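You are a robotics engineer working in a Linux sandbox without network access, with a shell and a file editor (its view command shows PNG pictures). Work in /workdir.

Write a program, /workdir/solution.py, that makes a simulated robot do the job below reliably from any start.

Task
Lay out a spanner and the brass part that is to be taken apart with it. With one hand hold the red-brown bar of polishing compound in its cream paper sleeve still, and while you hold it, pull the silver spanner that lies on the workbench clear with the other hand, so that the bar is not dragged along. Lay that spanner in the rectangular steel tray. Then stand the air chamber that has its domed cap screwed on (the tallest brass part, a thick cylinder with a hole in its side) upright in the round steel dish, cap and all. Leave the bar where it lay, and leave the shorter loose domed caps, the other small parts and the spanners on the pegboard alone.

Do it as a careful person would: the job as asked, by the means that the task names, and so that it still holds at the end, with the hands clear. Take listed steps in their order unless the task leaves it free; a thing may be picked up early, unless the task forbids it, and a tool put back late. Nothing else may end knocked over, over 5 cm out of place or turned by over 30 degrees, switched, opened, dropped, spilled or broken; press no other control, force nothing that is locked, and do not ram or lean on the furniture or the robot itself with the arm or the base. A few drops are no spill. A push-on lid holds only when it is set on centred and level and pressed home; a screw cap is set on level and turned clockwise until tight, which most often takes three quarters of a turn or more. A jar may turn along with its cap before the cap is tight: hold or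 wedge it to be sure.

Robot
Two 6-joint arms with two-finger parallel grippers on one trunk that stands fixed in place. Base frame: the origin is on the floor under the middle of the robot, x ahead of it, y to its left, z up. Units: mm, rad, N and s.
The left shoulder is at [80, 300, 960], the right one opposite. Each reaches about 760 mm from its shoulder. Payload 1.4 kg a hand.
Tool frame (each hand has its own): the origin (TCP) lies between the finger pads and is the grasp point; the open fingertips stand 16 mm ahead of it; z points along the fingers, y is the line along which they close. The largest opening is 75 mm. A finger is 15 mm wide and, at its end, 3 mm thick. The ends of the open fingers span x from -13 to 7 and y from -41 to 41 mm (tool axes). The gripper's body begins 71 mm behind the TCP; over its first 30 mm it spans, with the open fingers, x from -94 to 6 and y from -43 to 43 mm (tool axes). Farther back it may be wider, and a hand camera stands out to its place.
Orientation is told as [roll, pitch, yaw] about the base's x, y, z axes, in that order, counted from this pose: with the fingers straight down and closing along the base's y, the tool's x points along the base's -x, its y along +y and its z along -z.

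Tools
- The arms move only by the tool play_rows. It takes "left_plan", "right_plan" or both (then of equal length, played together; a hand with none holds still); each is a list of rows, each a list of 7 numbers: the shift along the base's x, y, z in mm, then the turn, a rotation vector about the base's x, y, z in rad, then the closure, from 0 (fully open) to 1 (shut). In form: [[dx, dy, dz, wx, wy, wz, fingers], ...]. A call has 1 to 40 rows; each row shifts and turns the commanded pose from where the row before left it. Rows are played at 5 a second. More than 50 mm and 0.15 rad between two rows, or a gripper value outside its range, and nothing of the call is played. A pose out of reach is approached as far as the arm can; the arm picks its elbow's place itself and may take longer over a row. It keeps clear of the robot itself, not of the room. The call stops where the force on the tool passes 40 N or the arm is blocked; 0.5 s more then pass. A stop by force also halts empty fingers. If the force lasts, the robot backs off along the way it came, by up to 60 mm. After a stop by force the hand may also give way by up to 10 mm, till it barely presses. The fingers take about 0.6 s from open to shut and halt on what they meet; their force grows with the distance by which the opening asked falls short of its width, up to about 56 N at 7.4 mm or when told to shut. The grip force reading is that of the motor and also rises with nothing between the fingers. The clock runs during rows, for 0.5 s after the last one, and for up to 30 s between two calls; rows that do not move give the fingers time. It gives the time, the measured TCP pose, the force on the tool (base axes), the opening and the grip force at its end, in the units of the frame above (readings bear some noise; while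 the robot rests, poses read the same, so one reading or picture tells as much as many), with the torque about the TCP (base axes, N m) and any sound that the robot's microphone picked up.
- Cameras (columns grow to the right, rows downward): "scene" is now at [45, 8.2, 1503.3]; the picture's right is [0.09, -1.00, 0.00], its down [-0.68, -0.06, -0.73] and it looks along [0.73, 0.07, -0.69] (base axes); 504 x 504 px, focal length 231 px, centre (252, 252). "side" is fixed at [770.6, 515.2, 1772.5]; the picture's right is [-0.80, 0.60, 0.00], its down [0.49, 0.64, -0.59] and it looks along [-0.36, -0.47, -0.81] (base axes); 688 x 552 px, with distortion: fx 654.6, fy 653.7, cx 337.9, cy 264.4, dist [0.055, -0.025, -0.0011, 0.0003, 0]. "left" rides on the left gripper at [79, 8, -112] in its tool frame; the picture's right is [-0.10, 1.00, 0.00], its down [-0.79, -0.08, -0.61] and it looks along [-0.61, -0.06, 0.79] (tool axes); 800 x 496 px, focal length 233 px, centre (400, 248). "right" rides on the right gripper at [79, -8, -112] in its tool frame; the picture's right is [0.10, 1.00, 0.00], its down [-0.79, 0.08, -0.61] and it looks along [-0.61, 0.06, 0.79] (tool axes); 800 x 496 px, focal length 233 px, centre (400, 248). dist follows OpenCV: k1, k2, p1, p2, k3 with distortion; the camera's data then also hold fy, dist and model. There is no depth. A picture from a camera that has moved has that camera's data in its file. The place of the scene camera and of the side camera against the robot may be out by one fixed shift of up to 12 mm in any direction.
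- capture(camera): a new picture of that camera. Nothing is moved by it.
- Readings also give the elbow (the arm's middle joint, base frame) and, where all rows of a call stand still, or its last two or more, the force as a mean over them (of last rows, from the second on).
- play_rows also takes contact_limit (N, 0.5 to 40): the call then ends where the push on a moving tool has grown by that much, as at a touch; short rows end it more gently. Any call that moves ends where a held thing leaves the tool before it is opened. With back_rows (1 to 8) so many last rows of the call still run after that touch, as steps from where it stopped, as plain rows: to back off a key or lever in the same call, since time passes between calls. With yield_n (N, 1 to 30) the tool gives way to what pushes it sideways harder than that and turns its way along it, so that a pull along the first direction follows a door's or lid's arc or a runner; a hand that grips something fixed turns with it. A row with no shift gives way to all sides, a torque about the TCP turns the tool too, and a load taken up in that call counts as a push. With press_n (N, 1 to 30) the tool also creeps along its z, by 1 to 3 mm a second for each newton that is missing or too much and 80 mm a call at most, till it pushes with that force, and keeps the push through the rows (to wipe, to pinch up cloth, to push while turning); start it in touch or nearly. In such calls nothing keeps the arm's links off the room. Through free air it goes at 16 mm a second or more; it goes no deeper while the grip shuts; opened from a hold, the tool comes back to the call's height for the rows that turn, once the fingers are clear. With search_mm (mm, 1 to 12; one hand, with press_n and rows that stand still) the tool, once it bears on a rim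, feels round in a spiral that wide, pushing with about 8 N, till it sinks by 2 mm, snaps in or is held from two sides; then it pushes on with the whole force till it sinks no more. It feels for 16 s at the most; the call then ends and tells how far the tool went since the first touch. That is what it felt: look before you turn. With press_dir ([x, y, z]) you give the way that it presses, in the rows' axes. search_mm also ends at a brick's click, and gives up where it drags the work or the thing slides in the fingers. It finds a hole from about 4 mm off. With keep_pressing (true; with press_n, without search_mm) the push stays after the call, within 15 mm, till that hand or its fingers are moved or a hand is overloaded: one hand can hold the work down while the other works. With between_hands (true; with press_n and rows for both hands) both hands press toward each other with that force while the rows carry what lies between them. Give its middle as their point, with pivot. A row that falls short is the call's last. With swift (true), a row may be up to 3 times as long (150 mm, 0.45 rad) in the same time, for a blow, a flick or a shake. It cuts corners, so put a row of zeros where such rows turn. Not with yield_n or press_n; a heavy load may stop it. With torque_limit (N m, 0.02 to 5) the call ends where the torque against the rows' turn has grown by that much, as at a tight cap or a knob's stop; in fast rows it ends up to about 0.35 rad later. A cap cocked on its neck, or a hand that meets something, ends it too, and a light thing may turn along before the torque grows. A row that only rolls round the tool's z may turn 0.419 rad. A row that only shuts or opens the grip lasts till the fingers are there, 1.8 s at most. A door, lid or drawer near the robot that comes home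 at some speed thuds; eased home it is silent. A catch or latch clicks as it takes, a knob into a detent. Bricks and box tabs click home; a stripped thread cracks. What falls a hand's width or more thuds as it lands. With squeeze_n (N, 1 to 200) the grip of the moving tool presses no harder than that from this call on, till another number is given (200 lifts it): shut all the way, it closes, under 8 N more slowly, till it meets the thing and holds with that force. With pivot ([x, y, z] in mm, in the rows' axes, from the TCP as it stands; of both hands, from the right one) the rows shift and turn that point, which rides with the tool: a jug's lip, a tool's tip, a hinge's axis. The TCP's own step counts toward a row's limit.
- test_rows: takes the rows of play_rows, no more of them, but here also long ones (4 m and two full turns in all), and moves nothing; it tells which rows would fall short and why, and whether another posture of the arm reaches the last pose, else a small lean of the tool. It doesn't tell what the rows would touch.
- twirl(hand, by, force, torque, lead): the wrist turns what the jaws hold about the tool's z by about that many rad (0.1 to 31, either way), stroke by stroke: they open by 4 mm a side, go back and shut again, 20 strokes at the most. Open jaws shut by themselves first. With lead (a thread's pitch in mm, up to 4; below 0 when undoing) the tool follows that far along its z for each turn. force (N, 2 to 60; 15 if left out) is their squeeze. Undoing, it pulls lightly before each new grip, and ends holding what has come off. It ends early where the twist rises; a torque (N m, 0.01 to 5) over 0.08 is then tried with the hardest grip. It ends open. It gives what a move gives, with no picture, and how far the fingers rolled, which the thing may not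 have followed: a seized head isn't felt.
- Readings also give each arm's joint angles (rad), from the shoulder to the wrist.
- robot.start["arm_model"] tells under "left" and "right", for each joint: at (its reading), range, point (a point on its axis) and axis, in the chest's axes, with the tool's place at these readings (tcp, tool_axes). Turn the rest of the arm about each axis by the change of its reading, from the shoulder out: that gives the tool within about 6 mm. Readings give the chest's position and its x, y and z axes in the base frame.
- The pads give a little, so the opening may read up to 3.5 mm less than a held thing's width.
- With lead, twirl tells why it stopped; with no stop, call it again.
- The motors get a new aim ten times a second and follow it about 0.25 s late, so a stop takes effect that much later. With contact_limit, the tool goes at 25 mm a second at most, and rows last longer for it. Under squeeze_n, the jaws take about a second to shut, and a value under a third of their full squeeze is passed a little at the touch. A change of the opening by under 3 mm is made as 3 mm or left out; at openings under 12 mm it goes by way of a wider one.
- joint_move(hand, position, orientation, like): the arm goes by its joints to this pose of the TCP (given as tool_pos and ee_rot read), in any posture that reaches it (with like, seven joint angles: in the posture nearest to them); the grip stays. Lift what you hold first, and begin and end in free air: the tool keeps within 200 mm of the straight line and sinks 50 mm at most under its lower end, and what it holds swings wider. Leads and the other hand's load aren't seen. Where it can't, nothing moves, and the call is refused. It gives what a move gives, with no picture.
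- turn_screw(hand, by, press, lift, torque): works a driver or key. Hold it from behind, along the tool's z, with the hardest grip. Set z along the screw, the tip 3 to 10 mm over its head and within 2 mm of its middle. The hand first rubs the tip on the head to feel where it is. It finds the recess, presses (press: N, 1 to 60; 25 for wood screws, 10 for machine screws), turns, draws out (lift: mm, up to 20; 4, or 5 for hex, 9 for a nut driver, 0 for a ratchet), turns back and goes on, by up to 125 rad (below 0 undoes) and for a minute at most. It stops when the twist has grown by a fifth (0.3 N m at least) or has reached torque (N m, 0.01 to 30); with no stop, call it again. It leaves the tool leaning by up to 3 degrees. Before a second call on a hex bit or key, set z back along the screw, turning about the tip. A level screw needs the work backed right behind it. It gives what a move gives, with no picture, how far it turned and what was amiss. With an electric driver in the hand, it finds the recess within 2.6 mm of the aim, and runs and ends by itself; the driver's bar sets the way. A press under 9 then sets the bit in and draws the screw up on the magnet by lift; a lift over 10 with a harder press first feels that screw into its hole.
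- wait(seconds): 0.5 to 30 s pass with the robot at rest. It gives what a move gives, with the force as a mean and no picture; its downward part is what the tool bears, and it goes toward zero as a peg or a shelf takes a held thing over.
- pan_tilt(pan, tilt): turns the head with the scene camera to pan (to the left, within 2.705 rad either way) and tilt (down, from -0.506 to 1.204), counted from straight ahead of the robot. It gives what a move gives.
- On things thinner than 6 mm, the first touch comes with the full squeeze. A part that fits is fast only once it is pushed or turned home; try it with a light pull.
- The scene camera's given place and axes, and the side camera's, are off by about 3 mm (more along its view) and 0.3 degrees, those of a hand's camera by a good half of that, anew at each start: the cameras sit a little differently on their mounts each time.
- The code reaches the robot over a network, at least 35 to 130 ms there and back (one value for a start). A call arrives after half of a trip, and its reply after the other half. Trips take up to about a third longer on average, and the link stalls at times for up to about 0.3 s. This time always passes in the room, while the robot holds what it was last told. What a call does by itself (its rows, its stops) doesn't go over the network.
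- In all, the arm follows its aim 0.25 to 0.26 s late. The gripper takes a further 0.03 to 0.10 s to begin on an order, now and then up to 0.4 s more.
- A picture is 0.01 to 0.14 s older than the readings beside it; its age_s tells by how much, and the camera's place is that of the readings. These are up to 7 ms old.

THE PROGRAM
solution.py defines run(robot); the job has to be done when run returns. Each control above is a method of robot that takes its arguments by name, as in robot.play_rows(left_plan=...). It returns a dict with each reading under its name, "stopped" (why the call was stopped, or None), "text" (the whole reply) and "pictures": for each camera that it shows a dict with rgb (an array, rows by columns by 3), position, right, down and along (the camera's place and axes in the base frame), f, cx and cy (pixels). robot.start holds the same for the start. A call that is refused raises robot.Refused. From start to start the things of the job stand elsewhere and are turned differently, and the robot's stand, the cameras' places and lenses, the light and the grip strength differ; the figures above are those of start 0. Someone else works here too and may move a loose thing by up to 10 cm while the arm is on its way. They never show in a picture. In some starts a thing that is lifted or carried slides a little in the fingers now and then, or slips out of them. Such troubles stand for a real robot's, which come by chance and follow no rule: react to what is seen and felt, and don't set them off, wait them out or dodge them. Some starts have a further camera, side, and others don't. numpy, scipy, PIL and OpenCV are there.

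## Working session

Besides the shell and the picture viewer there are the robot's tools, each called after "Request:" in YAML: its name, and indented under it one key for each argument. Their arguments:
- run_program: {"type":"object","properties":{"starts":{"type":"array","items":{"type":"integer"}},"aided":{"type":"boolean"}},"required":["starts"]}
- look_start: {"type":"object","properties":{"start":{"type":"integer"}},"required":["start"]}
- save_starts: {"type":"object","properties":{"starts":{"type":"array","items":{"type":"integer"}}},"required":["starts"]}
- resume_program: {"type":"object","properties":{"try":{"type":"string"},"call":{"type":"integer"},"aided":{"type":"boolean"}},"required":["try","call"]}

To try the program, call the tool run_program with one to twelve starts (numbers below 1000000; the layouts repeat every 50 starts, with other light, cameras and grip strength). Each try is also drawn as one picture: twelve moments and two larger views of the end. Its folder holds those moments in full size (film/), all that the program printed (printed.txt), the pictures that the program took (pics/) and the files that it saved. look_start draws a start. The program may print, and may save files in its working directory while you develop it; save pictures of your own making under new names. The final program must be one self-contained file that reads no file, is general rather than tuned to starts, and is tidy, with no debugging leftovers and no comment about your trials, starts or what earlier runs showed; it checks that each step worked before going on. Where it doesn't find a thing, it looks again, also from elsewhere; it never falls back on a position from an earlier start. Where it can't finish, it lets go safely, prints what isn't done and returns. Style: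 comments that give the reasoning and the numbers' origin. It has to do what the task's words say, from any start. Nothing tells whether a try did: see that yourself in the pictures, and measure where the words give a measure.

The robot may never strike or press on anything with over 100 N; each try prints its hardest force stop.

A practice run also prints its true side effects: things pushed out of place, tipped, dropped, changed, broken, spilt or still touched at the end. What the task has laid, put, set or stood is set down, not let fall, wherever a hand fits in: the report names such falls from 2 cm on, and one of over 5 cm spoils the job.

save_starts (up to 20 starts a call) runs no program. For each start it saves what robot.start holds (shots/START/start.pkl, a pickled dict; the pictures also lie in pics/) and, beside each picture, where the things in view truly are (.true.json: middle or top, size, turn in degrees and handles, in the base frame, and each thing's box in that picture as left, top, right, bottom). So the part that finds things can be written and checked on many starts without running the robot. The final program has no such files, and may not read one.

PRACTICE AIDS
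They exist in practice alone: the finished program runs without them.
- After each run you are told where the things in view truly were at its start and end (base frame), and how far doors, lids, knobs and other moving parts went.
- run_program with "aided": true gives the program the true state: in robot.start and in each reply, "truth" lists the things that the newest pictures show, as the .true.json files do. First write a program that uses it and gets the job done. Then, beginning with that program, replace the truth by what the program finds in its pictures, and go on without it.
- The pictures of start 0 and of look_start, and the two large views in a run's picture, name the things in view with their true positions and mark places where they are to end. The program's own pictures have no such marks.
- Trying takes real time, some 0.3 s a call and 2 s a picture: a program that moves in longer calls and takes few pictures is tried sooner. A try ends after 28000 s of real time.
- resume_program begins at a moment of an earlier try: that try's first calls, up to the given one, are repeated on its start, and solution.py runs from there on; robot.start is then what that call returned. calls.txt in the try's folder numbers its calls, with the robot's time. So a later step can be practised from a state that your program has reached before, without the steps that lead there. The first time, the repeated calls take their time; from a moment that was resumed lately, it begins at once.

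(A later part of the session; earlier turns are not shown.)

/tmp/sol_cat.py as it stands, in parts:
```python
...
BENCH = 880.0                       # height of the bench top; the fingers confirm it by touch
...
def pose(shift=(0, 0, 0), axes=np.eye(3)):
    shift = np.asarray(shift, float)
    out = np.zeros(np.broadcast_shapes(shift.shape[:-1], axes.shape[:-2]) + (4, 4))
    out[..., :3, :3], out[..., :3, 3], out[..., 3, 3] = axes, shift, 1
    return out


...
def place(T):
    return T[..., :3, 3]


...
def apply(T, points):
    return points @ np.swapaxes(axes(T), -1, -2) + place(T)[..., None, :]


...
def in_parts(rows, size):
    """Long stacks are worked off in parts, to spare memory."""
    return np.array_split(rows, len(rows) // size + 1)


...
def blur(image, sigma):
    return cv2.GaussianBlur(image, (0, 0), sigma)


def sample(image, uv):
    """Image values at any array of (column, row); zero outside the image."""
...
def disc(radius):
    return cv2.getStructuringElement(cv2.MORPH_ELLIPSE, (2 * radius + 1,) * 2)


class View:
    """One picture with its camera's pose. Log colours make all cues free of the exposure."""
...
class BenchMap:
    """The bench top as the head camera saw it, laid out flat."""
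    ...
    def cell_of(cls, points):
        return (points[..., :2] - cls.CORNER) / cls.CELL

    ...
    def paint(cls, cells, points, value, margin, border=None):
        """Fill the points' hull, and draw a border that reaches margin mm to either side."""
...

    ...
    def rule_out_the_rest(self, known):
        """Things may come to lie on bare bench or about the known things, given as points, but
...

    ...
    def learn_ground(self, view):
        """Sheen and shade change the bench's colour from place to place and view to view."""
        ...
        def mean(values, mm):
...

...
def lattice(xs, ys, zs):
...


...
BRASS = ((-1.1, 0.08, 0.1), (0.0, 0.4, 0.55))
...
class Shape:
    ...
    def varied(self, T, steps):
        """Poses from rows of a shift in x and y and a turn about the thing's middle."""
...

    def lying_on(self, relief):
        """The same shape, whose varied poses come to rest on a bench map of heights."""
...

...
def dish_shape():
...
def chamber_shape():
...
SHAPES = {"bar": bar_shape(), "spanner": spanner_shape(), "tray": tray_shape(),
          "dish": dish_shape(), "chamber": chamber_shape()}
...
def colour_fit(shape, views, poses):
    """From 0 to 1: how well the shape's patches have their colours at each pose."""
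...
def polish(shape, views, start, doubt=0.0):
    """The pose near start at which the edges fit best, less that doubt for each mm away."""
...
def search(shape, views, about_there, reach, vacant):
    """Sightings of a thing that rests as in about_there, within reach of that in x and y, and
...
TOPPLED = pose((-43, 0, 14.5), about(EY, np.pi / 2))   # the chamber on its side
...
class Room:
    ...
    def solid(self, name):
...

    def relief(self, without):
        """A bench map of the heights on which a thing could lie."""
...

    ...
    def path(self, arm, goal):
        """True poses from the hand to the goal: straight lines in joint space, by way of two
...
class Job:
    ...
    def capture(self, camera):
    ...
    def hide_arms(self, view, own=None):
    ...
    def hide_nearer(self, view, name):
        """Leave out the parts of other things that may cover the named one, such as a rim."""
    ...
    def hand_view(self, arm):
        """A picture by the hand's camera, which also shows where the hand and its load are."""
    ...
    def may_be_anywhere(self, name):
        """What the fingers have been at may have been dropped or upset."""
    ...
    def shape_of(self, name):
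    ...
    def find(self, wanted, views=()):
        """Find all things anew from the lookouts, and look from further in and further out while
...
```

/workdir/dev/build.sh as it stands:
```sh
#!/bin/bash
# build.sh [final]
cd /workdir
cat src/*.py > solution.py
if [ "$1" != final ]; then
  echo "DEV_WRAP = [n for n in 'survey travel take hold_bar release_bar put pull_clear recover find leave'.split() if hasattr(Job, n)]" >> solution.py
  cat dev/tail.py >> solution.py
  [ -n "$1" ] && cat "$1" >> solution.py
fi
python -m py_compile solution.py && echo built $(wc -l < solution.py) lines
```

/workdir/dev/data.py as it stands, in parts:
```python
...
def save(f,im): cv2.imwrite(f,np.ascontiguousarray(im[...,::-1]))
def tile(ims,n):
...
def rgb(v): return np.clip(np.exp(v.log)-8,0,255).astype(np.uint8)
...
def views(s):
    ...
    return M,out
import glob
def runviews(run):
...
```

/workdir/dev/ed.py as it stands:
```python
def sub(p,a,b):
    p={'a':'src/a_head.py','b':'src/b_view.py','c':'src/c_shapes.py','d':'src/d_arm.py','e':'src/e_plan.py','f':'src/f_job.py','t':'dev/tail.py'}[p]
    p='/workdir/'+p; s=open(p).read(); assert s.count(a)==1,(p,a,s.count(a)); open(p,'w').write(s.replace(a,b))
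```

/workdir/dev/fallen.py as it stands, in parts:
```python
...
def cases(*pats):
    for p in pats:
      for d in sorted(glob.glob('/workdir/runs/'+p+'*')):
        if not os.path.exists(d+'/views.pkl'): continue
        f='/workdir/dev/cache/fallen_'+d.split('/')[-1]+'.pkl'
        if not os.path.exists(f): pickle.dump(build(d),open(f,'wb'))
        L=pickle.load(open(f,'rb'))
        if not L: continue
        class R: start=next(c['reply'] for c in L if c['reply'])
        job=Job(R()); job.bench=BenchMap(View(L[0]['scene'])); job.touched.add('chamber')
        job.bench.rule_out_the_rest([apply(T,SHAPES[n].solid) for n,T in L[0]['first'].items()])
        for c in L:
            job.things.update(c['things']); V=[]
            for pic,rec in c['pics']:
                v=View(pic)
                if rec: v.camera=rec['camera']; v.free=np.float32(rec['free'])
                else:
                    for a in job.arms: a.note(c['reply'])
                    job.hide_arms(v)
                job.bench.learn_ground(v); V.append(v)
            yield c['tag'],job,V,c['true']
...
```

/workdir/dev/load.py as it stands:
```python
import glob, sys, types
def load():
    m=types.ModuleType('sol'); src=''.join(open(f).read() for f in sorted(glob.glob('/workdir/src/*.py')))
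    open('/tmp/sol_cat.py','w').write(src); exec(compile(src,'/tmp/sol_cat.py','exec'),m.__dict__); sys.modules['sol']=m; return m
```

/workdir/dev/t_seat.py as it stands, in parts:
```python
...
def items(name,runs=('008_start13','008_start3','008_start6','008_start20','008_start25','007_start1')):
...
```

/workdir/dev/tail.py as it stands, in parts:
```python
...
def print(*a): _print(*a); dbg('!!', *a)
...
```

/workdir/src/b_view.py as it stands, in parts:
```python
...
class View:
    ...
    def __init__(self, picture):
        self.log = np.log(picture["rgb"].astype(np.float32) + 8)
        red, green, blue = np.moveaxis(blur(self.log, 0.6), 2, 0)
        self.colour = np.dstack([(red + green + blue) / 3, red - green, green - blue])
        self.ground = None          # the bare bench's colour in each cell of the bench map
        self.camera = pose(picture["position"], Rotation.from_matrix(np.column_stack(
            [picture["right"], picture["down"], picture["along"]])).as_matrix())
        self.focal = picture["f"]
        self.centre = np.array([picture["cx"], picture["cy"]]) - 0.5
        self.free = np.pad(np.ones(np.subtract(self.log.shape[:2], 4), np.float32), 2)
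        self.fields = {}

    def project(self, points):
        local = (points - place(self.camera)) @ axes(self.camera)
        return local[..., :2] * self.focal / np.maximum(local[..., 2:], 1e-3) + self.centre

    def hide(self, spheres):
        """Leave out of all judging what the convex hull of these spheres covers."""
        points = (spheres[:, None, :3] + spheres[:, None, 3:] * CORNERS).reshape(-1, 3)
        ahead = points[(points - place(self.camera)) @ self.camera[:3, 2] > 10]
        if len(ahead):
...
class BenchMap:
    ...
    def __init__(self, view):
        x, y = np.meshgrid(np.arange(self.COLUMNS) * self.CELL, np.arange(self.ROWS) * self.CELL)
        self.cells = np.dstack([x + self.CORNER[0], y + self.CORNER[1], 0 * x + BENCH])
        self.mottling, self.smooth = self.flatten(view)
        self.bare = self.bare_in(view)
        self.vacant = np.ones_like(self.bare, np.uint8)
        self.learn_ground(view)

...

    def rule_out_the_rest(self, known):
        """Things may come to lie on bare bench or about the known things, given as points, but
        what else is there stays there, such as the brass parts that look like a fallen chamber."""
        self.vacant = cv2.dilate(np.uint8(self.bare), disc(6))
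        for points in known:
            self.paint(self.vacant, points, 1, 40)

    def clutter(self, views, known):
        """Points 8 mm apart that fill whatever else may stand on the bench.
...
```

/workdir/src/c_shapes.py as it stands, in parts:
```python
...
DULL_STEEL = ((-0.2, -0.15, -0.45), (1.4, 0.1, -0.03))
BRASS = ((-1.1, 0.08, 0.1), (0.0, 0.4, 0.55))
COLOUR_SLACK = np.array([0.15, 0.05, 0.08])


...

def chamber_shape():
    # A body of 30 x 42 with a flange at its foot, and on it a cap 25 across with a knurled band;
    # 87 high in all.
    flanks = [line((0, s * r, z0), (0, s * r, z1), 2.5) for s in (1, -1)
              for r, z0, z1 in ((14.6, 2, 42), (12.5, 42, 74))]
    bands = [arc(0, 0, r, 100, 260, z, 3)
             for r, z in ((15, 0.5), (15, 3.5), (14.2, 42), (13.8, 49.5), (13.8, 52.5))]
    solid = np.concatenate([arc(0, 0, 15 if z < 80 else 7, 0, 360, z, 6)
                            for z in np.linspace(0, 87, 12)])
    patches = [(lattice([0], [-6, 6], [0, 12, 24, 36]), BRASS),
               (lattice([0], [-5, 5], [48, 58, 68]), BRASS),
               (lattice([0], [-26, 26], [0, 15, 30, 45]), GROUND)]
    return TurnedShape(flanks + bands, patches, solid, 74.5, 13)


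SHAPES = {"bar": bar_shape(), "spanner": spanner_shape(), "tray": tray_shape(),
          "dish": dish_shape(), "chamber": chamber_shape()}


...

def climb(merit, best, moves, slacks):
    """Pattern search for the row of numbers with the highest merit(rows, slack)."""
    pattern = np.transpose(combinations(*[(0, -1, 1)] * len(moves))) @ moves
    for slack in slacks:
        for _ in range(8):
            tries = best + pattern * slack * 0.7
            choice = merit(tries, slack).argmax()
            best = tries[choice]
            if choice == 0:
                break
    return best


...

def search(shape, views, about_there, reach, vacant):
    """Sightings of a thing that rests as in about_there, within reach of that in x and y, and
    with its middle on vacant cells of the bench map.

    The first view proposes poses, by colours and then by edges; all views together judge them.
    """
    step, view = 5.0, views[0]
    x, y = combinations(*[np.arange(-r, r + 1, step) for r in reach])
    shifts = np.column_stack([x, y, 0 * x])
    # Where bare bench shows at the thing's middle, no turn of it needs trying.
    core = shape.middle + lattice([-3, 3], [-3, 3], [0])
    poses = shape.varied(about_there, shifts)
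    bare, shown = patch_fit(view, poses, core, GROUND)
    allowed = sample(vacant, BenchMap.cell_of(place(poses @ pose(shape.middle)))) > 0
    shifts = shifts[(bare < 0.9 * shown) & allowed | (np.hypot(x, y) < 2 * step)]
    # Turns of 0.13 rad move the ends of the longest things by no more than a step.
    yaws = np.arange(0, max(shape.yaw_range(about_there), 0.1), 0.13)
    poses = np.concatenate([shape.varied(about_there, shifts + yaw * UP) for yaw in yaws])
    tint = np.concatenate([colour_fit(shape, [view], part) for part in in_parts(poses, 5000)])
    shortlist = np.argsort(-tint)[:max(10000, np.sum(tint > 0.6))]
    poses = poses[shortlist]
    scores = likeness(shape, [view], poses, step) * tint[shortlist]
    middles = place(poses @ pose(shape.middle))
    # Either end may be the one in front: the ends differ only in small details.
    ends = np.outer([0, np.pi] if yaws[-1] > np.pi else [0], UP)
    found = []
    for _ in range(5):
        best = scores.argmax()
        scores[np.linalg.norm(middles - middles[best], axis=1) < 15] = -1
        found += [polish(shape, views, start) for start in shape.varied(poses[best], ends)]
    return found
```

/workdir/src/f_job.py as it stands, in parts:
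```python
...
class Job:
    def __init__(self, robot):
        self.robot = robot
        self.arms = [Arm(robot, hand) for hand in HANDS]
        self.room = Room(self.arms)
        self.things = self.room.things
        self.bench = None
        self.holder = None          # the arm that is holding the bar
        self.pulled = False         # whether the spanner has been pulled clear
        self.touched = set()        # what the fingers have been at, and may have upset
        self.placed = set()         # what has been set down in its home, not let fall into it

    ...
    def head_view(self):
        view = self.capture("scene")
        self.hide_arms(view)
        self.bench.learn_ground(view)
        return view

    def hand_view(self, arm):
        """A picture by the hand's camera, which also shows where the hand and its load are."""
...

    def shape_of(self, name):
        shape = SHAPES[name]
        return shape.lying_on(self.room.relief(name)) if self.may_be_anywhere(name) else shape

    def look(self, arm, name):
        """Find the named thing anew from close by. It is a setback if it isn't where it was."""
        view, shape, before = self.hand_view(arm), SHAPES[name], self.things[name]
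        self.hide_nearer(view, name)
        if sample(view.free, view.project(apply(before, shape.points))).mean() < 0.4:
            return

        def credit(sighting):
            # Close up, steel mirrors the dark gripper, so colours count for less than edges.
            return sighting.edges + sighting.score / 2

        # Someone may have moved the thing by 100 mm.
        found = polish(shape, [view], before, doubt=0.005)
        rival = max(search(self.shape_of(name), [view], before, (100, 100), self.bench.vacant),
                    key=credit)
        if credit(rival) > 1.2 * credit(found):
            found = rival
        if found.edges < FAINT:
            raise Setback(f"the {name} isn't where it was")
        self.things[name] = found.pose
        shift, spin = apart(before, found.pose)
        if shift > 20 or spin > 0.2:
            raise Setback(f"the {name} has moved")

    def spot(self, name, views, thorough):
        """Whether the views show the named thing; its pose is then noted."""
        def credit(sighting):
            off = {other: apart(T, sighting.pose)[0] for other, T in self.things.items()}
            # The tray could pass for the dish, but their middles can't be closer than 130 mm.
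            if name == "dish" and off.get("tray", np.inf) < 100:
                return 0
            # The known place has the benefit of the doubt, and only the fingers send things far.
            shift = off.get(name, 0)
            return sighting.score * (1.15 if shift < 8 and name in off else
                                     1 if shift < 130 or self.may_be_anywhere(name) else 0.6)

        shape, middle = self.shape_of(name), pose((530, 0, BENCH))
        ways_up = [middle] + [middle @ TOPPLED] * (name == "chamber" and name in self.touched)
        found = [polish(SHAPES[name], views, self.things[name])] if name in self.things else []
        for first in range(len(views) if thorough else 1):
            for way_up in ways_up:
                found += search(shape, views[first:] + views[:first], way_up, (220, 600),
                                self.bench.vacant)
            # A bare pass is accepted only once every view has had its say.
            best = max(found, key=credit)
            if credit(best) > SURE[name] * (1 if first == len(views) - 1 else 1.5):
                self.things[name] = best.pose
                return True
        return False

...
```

View /tmp/o.png

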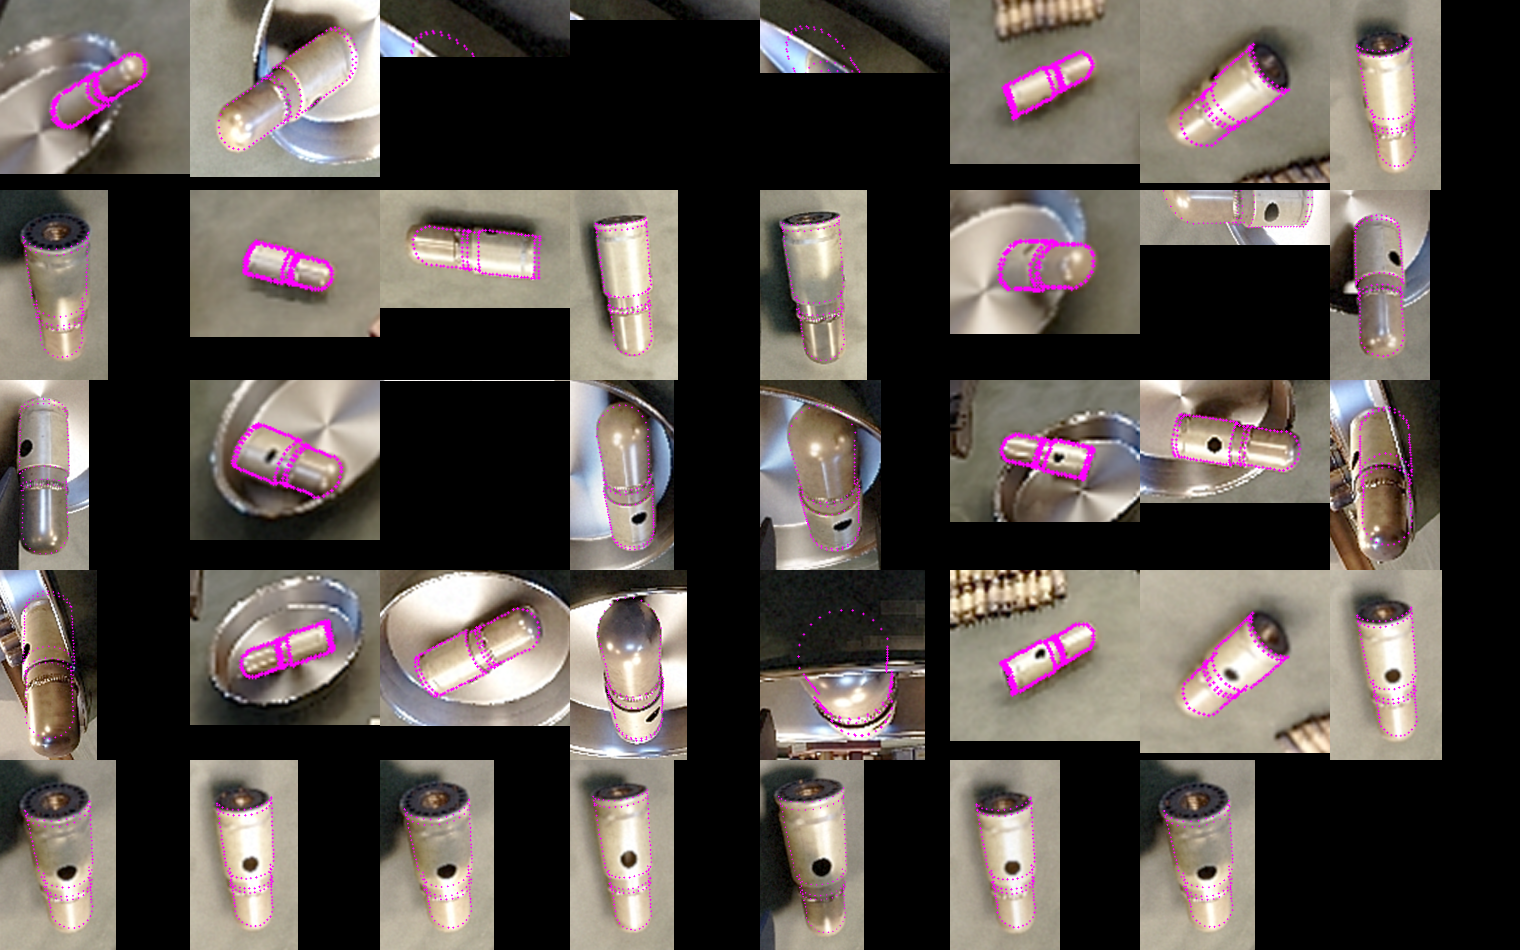

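```bash
cd /workdir/dev && export OMP_NUM_THREADS=1 OPENBLAS_NUM_THREADS=1 && python - <<'E'
from ed import sub
sub('c','''BRASS = ((-1.1, 0.08, 0.1), (0.0, 0.4, 0.55))
''','''BRASS = ((-1.1, 0.08, 0.1), (0.0, 0.4, 0.55))
PALE_BRASS = ((0.1, 0.02, -0.08), (1.1, 0.2, 0.2))      # when it lies and mirrors the ceiling
''')
sub('c','def chamber_shape():','def chamber_shape(colour):')
sub('c','''    patches = [(lattice([0], [-6, 6], [0, 12, 24, 36]), BRASS),
               (lattice([0], [-5, 5], [48, 58, 68]), BRASS),''','''    patches = [(lattice([0], [-6, 6], [0, 12, 24, 36]), colour),
               (lattice([0], [-5, 5], [48, 58, 68]), colour),''')
sub('c','''          "dish": dish_shape(), "chamber": chamber_shape()}
''','''          "dish": dish_shape(), "chamber": chamber_shape(BRASS)}
FALLEN = chamber_shape(PALE_BRASS)


def shape_at(name, T):
    return FALLEN if name == "chamber" and T[2, 2] < 0.9 else SHAPES[name]
''')
sub('f','''    def shape_of(self, name):
        shape = SHAPES[name]
        return shape.lying_on(self.room.relief(name)) if self.may_be_anywhere(name) else shape
''','''    def search_for(self, name, views, about_there, reach):
        shape = shape_at(name, about_there)
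        if self.may_be_anywhere(name):
            shape = shape.lying_on(self.room.relief(name))
        return search(shape, views, about_there, reach, self.bench.vacant)
''')
sub('f','''        view, shape, before = self.hand_view(arm), SHAPES[name], self.things[name]
        self.hide_nearer(view, name)
''','''        view, before = self.hand_view(arm), self.things[name]
        shape = shape_at(name, before)
        self.hide_nearer(view, name)
''')
sub('f','''        rival = max(search(self.shape_of(name), [view], before, (100, 100), self.bench.vacant),
                    key=credit)
''','''        rival = max(self.search_for(name, [view], before, (100, 100)), key=credit)
''')
sub('f','''        shape, middle = self.shape_of(name), pose((530, 0, BENCH))
''','''        middle, before = pose((530, 0, BENCH)), self.things.get(name)
''')
sub('f','''        found = [polish(SHAPES[name], views, self.things[name])] if name in self.things else []
''','''        found = [] if before is None else [polish(shape_at(name, before), views, before)]
''')
sub('f','''                found += search(shape, views[first:] + views[:first], way_up, (220, 600),
                                self.bench.vacant)
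''','''                found += self.search_for(name, views[first:] + views[:first], way_up, (220, 600))
''')
E
./build.sh final; cat > t_fallen.py <<'E'
from fallen import *
S=FALLEN; ims=[]
def err(T,P): return np.linalg.norm(apply(T,np.array([[0,0,0],[0,0,87.]]))-apply(P,np.array([[0,0,0],[0,0,87.]])),axis=1)
for tag,job,V,T in cases(*sys.argv[1:]):
    f=polish(S,V,T,.01); t0=time.time()
    if len(V)>1:
        L=[]
        for first in range(3):
            for w in (pose((530,0,BENCH)),pose((530,0,BENCH))@TOPPLED):
                L+=[(first,s) for s in job.search_for('chamber',V[first:]+V[:first],w,(220,600))]
        right=[(round(float(s.score),2),k,err(s.pose,T).round()) for k,s in L if err(s.pose,T).max()<20]
        flip=[(round(float(s.score),2)) for k,s in L if err(s.pose,T).max()>=20 and np.linalg.norm(place(s.pose@pose(S.middle))-place(T@pose(S.middle)))<25]
        wrong=[(round(float(s.score),2),round(float(s.edges),2),'up' if s.pose[2,2]>.9 else 'lying',place(s.pose).round()) for k,s in L if np.linalg.norm(place(s.pose@pose(S.middle))-place(T@pose(S.middle)))>=25]
        print(tag,'true e%.2f s%.2f'%(f.edges,f.score),'right',sorted(right,key=lambda r:-r[0])[:2],'flip',max(flip,default=0),'wrong',sorted(wrong,key=lambda r:-r[0])[:2],'%.0fs'%(time.time()-t0),flush=True)
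    elif f.edges>.1:
        job.things['chamber']=T; job.hide_nearer(V[0],'chamber'); f=polish(S,V,T,.005)
        r=max(job.search_for('chamber',V,T,(100,100)),key=lambda s:s.edges+s.score/2)
        print('   ',tag,'true e%.2f s%.2f'%(f.edges,f.score),err(f.pose,T).round(),'rival e%.2f s%.2f'%(r.edges,r.score),err(r.pose,T).round(),flush=True)
E
python t_fallen.py 018_start51 019
```

```text
built 1604 lines
t51#32 true e0.32 s0.15 right [] flip 0 wrong [(0.29, 0.42, 'lying', array([384., 359., 962.])), (0.16, 0.35, 'lying', array([424., 403., 900.]))] 9s
119#32 true e0.34 s0.28 right [(0.28, 2, array([3., 2.]))] flip 0.17 wrong [(0.18, 0.25, 'lying', array([522., 443., 905.])), (0.18, 0.27, 'lying', array([518., 386., 947.]))] 7s
    119#37 true e0.31 s0.28 [3. 3.] rival e0.34 s0.29 [5. 7.]
    119#43 true e0.30 s0.12 [4. 7.] rival e0.19 s0.15 [ 93. 146.]
120#32 true e0.33 s0.28 right [(0.28, 2, array([2., 4.]))] flip 0.13 wrong [(0.26, 0.28, 'lying', array([502., 417., 941.])), (0.26, 0.3, 'lying', array([579., 420., 905.]))] 7s
    120#37 true e0.37 s0.23 [5. 5.] rival e0.36 s0.23 [5. 5.]
    120#42 true e0.30 s0.17 [3. 4.] rival e0.30 s0.18 [3. 4.]
121#33 true e0.25 s0.23 right [] flip 0 wrong [(0.2, 0.23, 'lying', array([379.,  46., 921.])), (0.2, 0.21, 'lying', array([431., 383., 905.]))] 7s
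    121#38 true e0.40 s0.23 [3. 2.] rival e0.30 s0.17 [12.  7.]
    121#45 true e0.43 s0.30 [3. 2.] rival e0.19 s0.09 [139.  54.]
121#64 true e0.15 s0.11 right [] flip 0.15 wrong [(0.2, 0.23, 'lying', array([380.,  46., 921.])), (0.2, 0.24, 'lying', array([371., 346., 947.]))] 7s
    121#72 true e0.48 s0.27 [1. 1.] rival e0.47 s0.32 [8. 8.]
    121#77 true e0.43 s0.32 [3. 3.] rival e0.50 s0.46 [119.  51.]
122#34 true e0.31 s0.21 right [(0.19, 2, array([10.,  6.]))] flip 0.17 wrong [(0.3, 0.35, 'lying', array([452., 150., 921.])), (0.3, 0.35, 'lying', array([452., 150., 921.]))] 7s
    122#39 true e0.33 s0.22 [3. 6.] rival e0.56 s0.56 [ 30. 138.]
    122#44 true e0.29 s0.17 [ 2. 13.] rival e0.38 s0.00 [ 94. 105.]
122#54 true e0.24 s0.14 right [] flip 0 wrong [(0.29, 0.34, 'lying', array([452., 150., 921.])), (0.29, 0.34, 'lying', array([452., 150., 921.]))] 6s
    122#59 true e0.51 s0.34 [7. 7.] rival e0.50 s0.24 [10.  9.]
    122#64 true e0.62 s0.00 [22. 22.] rival e0.47 s0.00 [ 44. 127.]
125#36 true e0.36 s0.26 right [(0.25, 2, array([2., 3.])), (0.25, 2, array([2., 3.]))] flip 0.16 wrong [(0.19, 0.32, 'lying', array([470., 369., 901.])), (0.18, 0.32, 'lying', array([402., 358., 962.]))] 7s
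    125#41 true e0.34 s0.24 [2. 1.] rival e0.34 s0.24 [2. 1.]
    125#47 true e0.30 s0.05 [3. 2.] rival e0.26 s0.17 [80. 94.]
    125#61 true e0.37 s0.25 [2. 1.] rival e0.37 s0.25 [2. 1.]
    125#66 true e0.32 s0.05 [2. 2.] rival e0.30 s0.10 [3. 2.]
    125#81 true e0.34 s0.25 [2. 1.] rival e0.34 s0.25 [2. 1.]
    125#86 true e0.35 s0.07 [0. 0.] rival e0.20 s0.18 [193.  84.]
    125#104 true e0.34 s0.23 [3. 2.] rival e0.34 s0.24 [3. 2.]
    125#109 true e0.33 s0.03 [1. 1.] rival e0.27 s0.18 [83. 91.]
```

```bash
cd /workdir/dev && export OMP_NUM_THREADS=1 OPENBLAS_NUM_THREADS=1 && cat > t_change.py <<'E'
from data import *
ims=[]
for d in sorted(glob.glob('/workdir/runs/018_start51')+glob.glob('/workdir/runs/019_*')):
    if not os.path.exists(d+'/calls.pkl'): continue
    C=pickle.load(open(d+'/calls.pkl','rb')); H=[View(r['pictures']['scene']) for k,a,r in C if k=='capture' and a['camera']=='scene'][:3]
    if len(H)<3: continue
    for ref in (H[0],H[1]):
        D=blur(H[2].log,.8)-blur(ref.log,.8); D-=np.median(D[250:400,100:400],(0,1)); 
        D=np.abs(D).mean(2); ims.append(cv2.resize(np.dstack([np.uint8(np.clip(D*600,0,255))]*3)[240:420,80:430],None,fx=1.4,fy=1.4))
    ims.append(cv2.resize(rgb(H[2])[240:420,80:430],None,fx=1.4,fy=1.4))
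save('/tmp/o.png',tile(ims,3))
E
sed -i 's/^import glob/import glob,os/' data.py; python t_change.py
```

```text
(no output)
```

View /tmp/o.png

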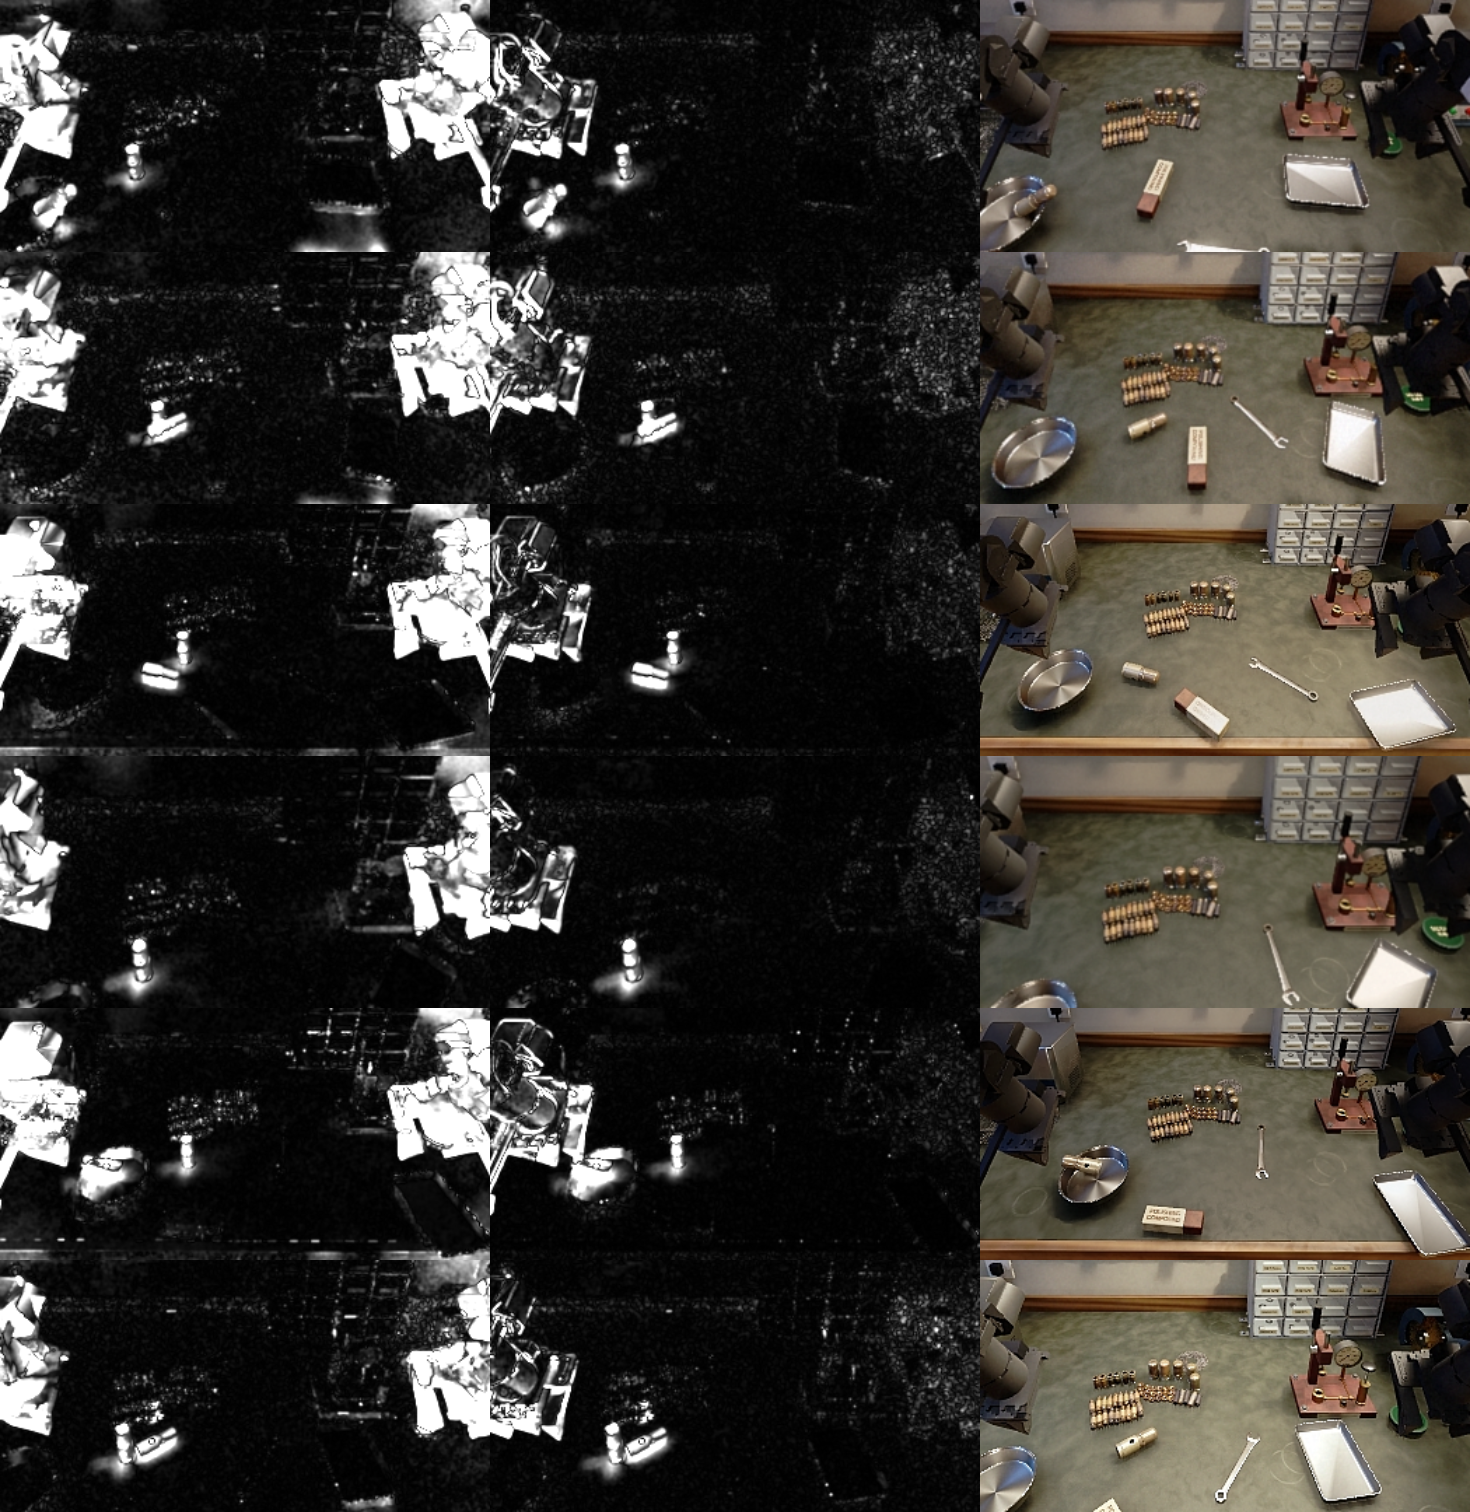

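```bash
cd /workdir/dev && export OMP_NUM_THREADS=1 OPENBLAS_NUM_THREADS=1 && cp -r ../src /tmp/src_w7a && python - <<'E'
from ed import sub
sub('b','''        self.vacant = np.ones_like(self.bare, np.uint8)
''','')
sub('b','''    def rule_out_the_rest(self, known):
        """Things may come to lie on bare bench or about the known things, given as points, but
        what else is there stays there, such as the brass parts that look like a fallen chamber."""
        self.vacant = cv2.dilate(np.uint8(self.bare), disc(6))
        for points in known:
            self.paint(self.vacant, points, 1, 40)

''','')
sub('b','''        self.fields = {}

    def project(''','''        self.fields = {}
        self.changed = None         # per pixel, from 0 to 1, against an earlier picture

    def compare_with(self, earlier):
        """Grain and moving shadows change a pixel by under 0.08, and a thing by 0.2 or more."""
        change = blur(self.log - earlier.log, 0.8)
        change = cv2.dilate(abs(change - np.median(change, (0, 1))).mean(2), disc(1))
        self.changed = np.where(self.free, np.clip(change / 0.12 - 0.67, 0, 1), np.float32(0.7))

    def project(''')
sub('c','''def climb(merit''','''def newness(shape, views, poses):
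    """From 0 to 1: how far the picture has changed at each pose. Where it hasn't, nothing can have
    come to lie, however much a rim or a row of brass parts may look like the thing."""
    points = apply(poses, shape.solid[::len(shape.solid) // 25])
    return np.prod([np.ones(len(poses))] + [sample(view.changed, view.project(points)).mean(1) ** 2
                                            for view in views if view.changed is not None], 0)


def climb(merit''')
sub('c','''def search(shape, views, about_there, reach, vacant):
    """Sightings of a thing that rests as in about_there, within reach of that in x and y, and
    with its middle on vacant cells of the bench map.
''','''def search(shape, views, about_there, reach):
    """Sightings of a thing that rests as in about_there, within reach of that in x and y.
''')
sub('c','''    allowed = sample(vacant, BenchMap.cell_of(place(poses @ pose(shape.middle)))) > 0
    shifts = shifts[(bare < 0.9 * shown) & allowed | (np.hypot(x, y) < 2 * step)]
''','''    shifts = shifts[(bare < 0.9 * shown) | (np.hypot(x, y) < 2 * step)]
''')
sub('c','''    tint = np.concatenate([colour_fit(shape, [view], part) for part in in_parts(poses, 5000)])
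''','''    tint = np.concatenate([colour_fit(shape, [view], part) * newness(shape, views, part)
                           for part in in_parts(poses, 5000)])
''')
sub('c','''        found += [polish(shape, views, start) for start in shape.varied(poses[best], ends)]
    return found''','''        found += [polish(shape, views, start) for start in shape.varied(poses[best], ends)]
    return [s._replace(score=s.score * newness(shape, views, s.pose[None])[0]) for s in found]''')
sub('f','''        return search(shape, views, about_there, reach, self.bench.vacant)
''','''        return search(shape, views, about_there, reach)
''')
sub('f','''        self.hide_arms(view)
        self.bench.learn_ground(view)
''','''        self.hide_arms(view)
        view.compare_with(self.first_view)
        self.bench.learn_ground(view)
''')
sub('f','''        self.bench = None
''','''        self.first_view = self.bench = None
''')
sub('f','''        view = self.capture("scene")
        self.bench = BenchMap(view)
        views = self.find(SHAPES, [view])
        known = [self.room.solid(name) for name in SHAPES]
        self.bench.rule_out_the_rest(known)
''','''        self.first_view = self.capture("scene")
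        self.bench = BenchMap(self.first_view)
        views = self.find(SHAPES, [self.first_view])
        known = [self.room.solid(name) for name in SHAPES]
''')
s=open('fallen.py').read()
s=s.replace("job.bench=BenchMap(View(L[0]['scene']));","job.first_view=View(L[0]['scene']); job.bench=BenchMap(job.first_view);")
s=s.replace("        job.bench.rule_out_the_rest([apply(T,SHAPES[n].solid) for n,T in L[0]['first'].items()])\n","")
s=s.replace("job.hide_arms(v)\n","job.hide_arms(v); v.compare_with(job.first_view)\n")
open('fallen.py','w').write(s)
s=open('t_fallen.py').read()
s=s.replace("(100,100)","(15,15)").replace("f.edges,f.score),'right'","f.edges,f.score),'n%.2f'%newness(S,V,T[None])[0],'right'")
open('t_fallen.py','w').write(s)
E
./build.sh final; python t_fallen.py 018_start51 019
```

```text
built 1610 lines
t51#32 true e0.32 s0.15 n0.91 right [(0.14, 0, array([6., 6.])), (0.14, 1, array([6., 6.]))] flip 0.11 wrong [(0.09, 0.18, 'lying', array([512., 371., 886.])), (0.08, 0.16, 'lying', array([488., 494., 905.]))] 20s
119#32 true e0.34 s0.28 n0.92 right [(0.27, 0, array([3., 2.])), (0.27, 0, array([3., 2.]))] flip 0.17 wrong [(0.06, 0.23, 'lying', array([706., 541., 895.])), (0.05, 0.17, 'lying', array([617., 545., 895.]))] 20s
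    119#37 true e0.31 s0.28 [3. 3.] rival e0.34 s0.29 [5. 7.]
    119#43 true e0.30 s0.12 [4. 7.] rival e0.29 s0.12 [4. 7.]
120#32 true e0.33 s0.28 n0.98 right [(0.28, 0, array([2., 3.])), (0.28, 0, array([2., 3.]))] flip 0.13 wrong [(0.07, 0.21, 'lying', array([715., 462., 895.])), (0.06, 0.24, 'lying', array([554., 186., 895.]))] 12s
    120#37 true e0.37 s0.23 [5. 5.] rival e0.36 s0.23 [5. 5.]
    120#42 true e0.30 s0.17 [3. 4.] rival e0.30 s0.18 [3. 4.]
121#33 true e0.25 s0.23 n0.72 right [(0.15, 0, array([5., 2.])), (0.13, 0, array([5., 5.]))] flip 0.09 wrong [(0.06, 0.09, 'lying', array([ 327., -238.,  895.])), (0.04, 0.17, 'lying', array([763., 486., 895.]))] 13s
    121#38 true e0.40 s0.23 [3. 2.] rival e0.30 s0.19 [12.  7.]
    121#45 true e0.43 s0.30 [3. 2.] rival e0.41 s0.24 [10.  7.]
121#64 true e0.15 s0.11 n0.79 right [(0.04, 0, array([ 3., 12.]))] flip 0.12 wrong [(0.16, 0.24, 'lying', array([371., 346., 947.])), (0.15, 0.21, 'lying', array([450., 363., 905.]))] 15s
    121#72 true e0.48 s0.27 [1. 1.] rival e0.47 s0.32 [8. 8.]
    121#77 true e0.43 s0.32 [3. 3.] rival e0.48 s0.36 [10. 10.]
122#34 true e0.31 s0.21 n0.90 right [(0.17, 2, array([10.,  6.]))] flip 0.22 wrong [(0.1, 0.29, 'lying', array([517., 323., 900.])), (0.07, 0.31, 'lying', array([466., 303., 962.]))] 18s
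    122#39 true e0.33 s0.22 [3. 6.] rival e0.27 s0.13 [18. 16.]
    122#44 true e0.29 s0.17 [ 2. 13.] rival e0.27 s0.19 [24. 26.]
122#54 true e0.24 s0.14 n1.00 right [(0.16, 1, array([5., 5.]))] flip 0.16 wrong [(0.2, 0.32, 'lying', array([478., 235., 962.])), (0.2, 0.32, 'lying', array([478., 235., 962.]))] 17s
    122#59 true e0.51 s0.34 [7. 7.] rival e0.50 s0.24 [10.  9.]
    122#64 true e0.62 s0.00 [22. 22.] rival e0.61 s0.00 [37. 36.]
125#36 true e0.36 s0.26 n0.93 right [(0.23, 0, array([2., 3.])), (0.23, 0, array([2., 2.]))] flip 0.16 wrong [(0.09, 0.16, 'lying', array([550., 262., 895.])), (0.09, 0.16, 'lying', array([514., 252., 895.]))] 13s
    125#41 true e0.34 s0.24 [2. 1.] rival e0.34 s0.24 [2. 1.]
    125#47 true e0.30 s0.05 [3. 2.] rival e0.26 s0.17 [80. 94.]
    125#61 true e0.37 s0.25 [2. 1.] rival e0.37 s0.25 [2. 1.]
    125#66 true e0.32 s0.05 [2. 2.] rival e0.30 s0.10 [3. 2.]
    125#81 true e0.34 s0.25 [2. 1.] rival e0.34 s0.25 [2. 1.]
    125#86 true e0.35 s0.07 [0. 0.] rival e0.35 s0.07 [0. 1.]
    125#104 true e0.34 s0.23 [3. 2.] rival e0.34 s0.24 [3. 2.]
    125#109 true e0.33 s0.03 [1. 1.] rival e0.27 s0.18 [83. 91.]
```

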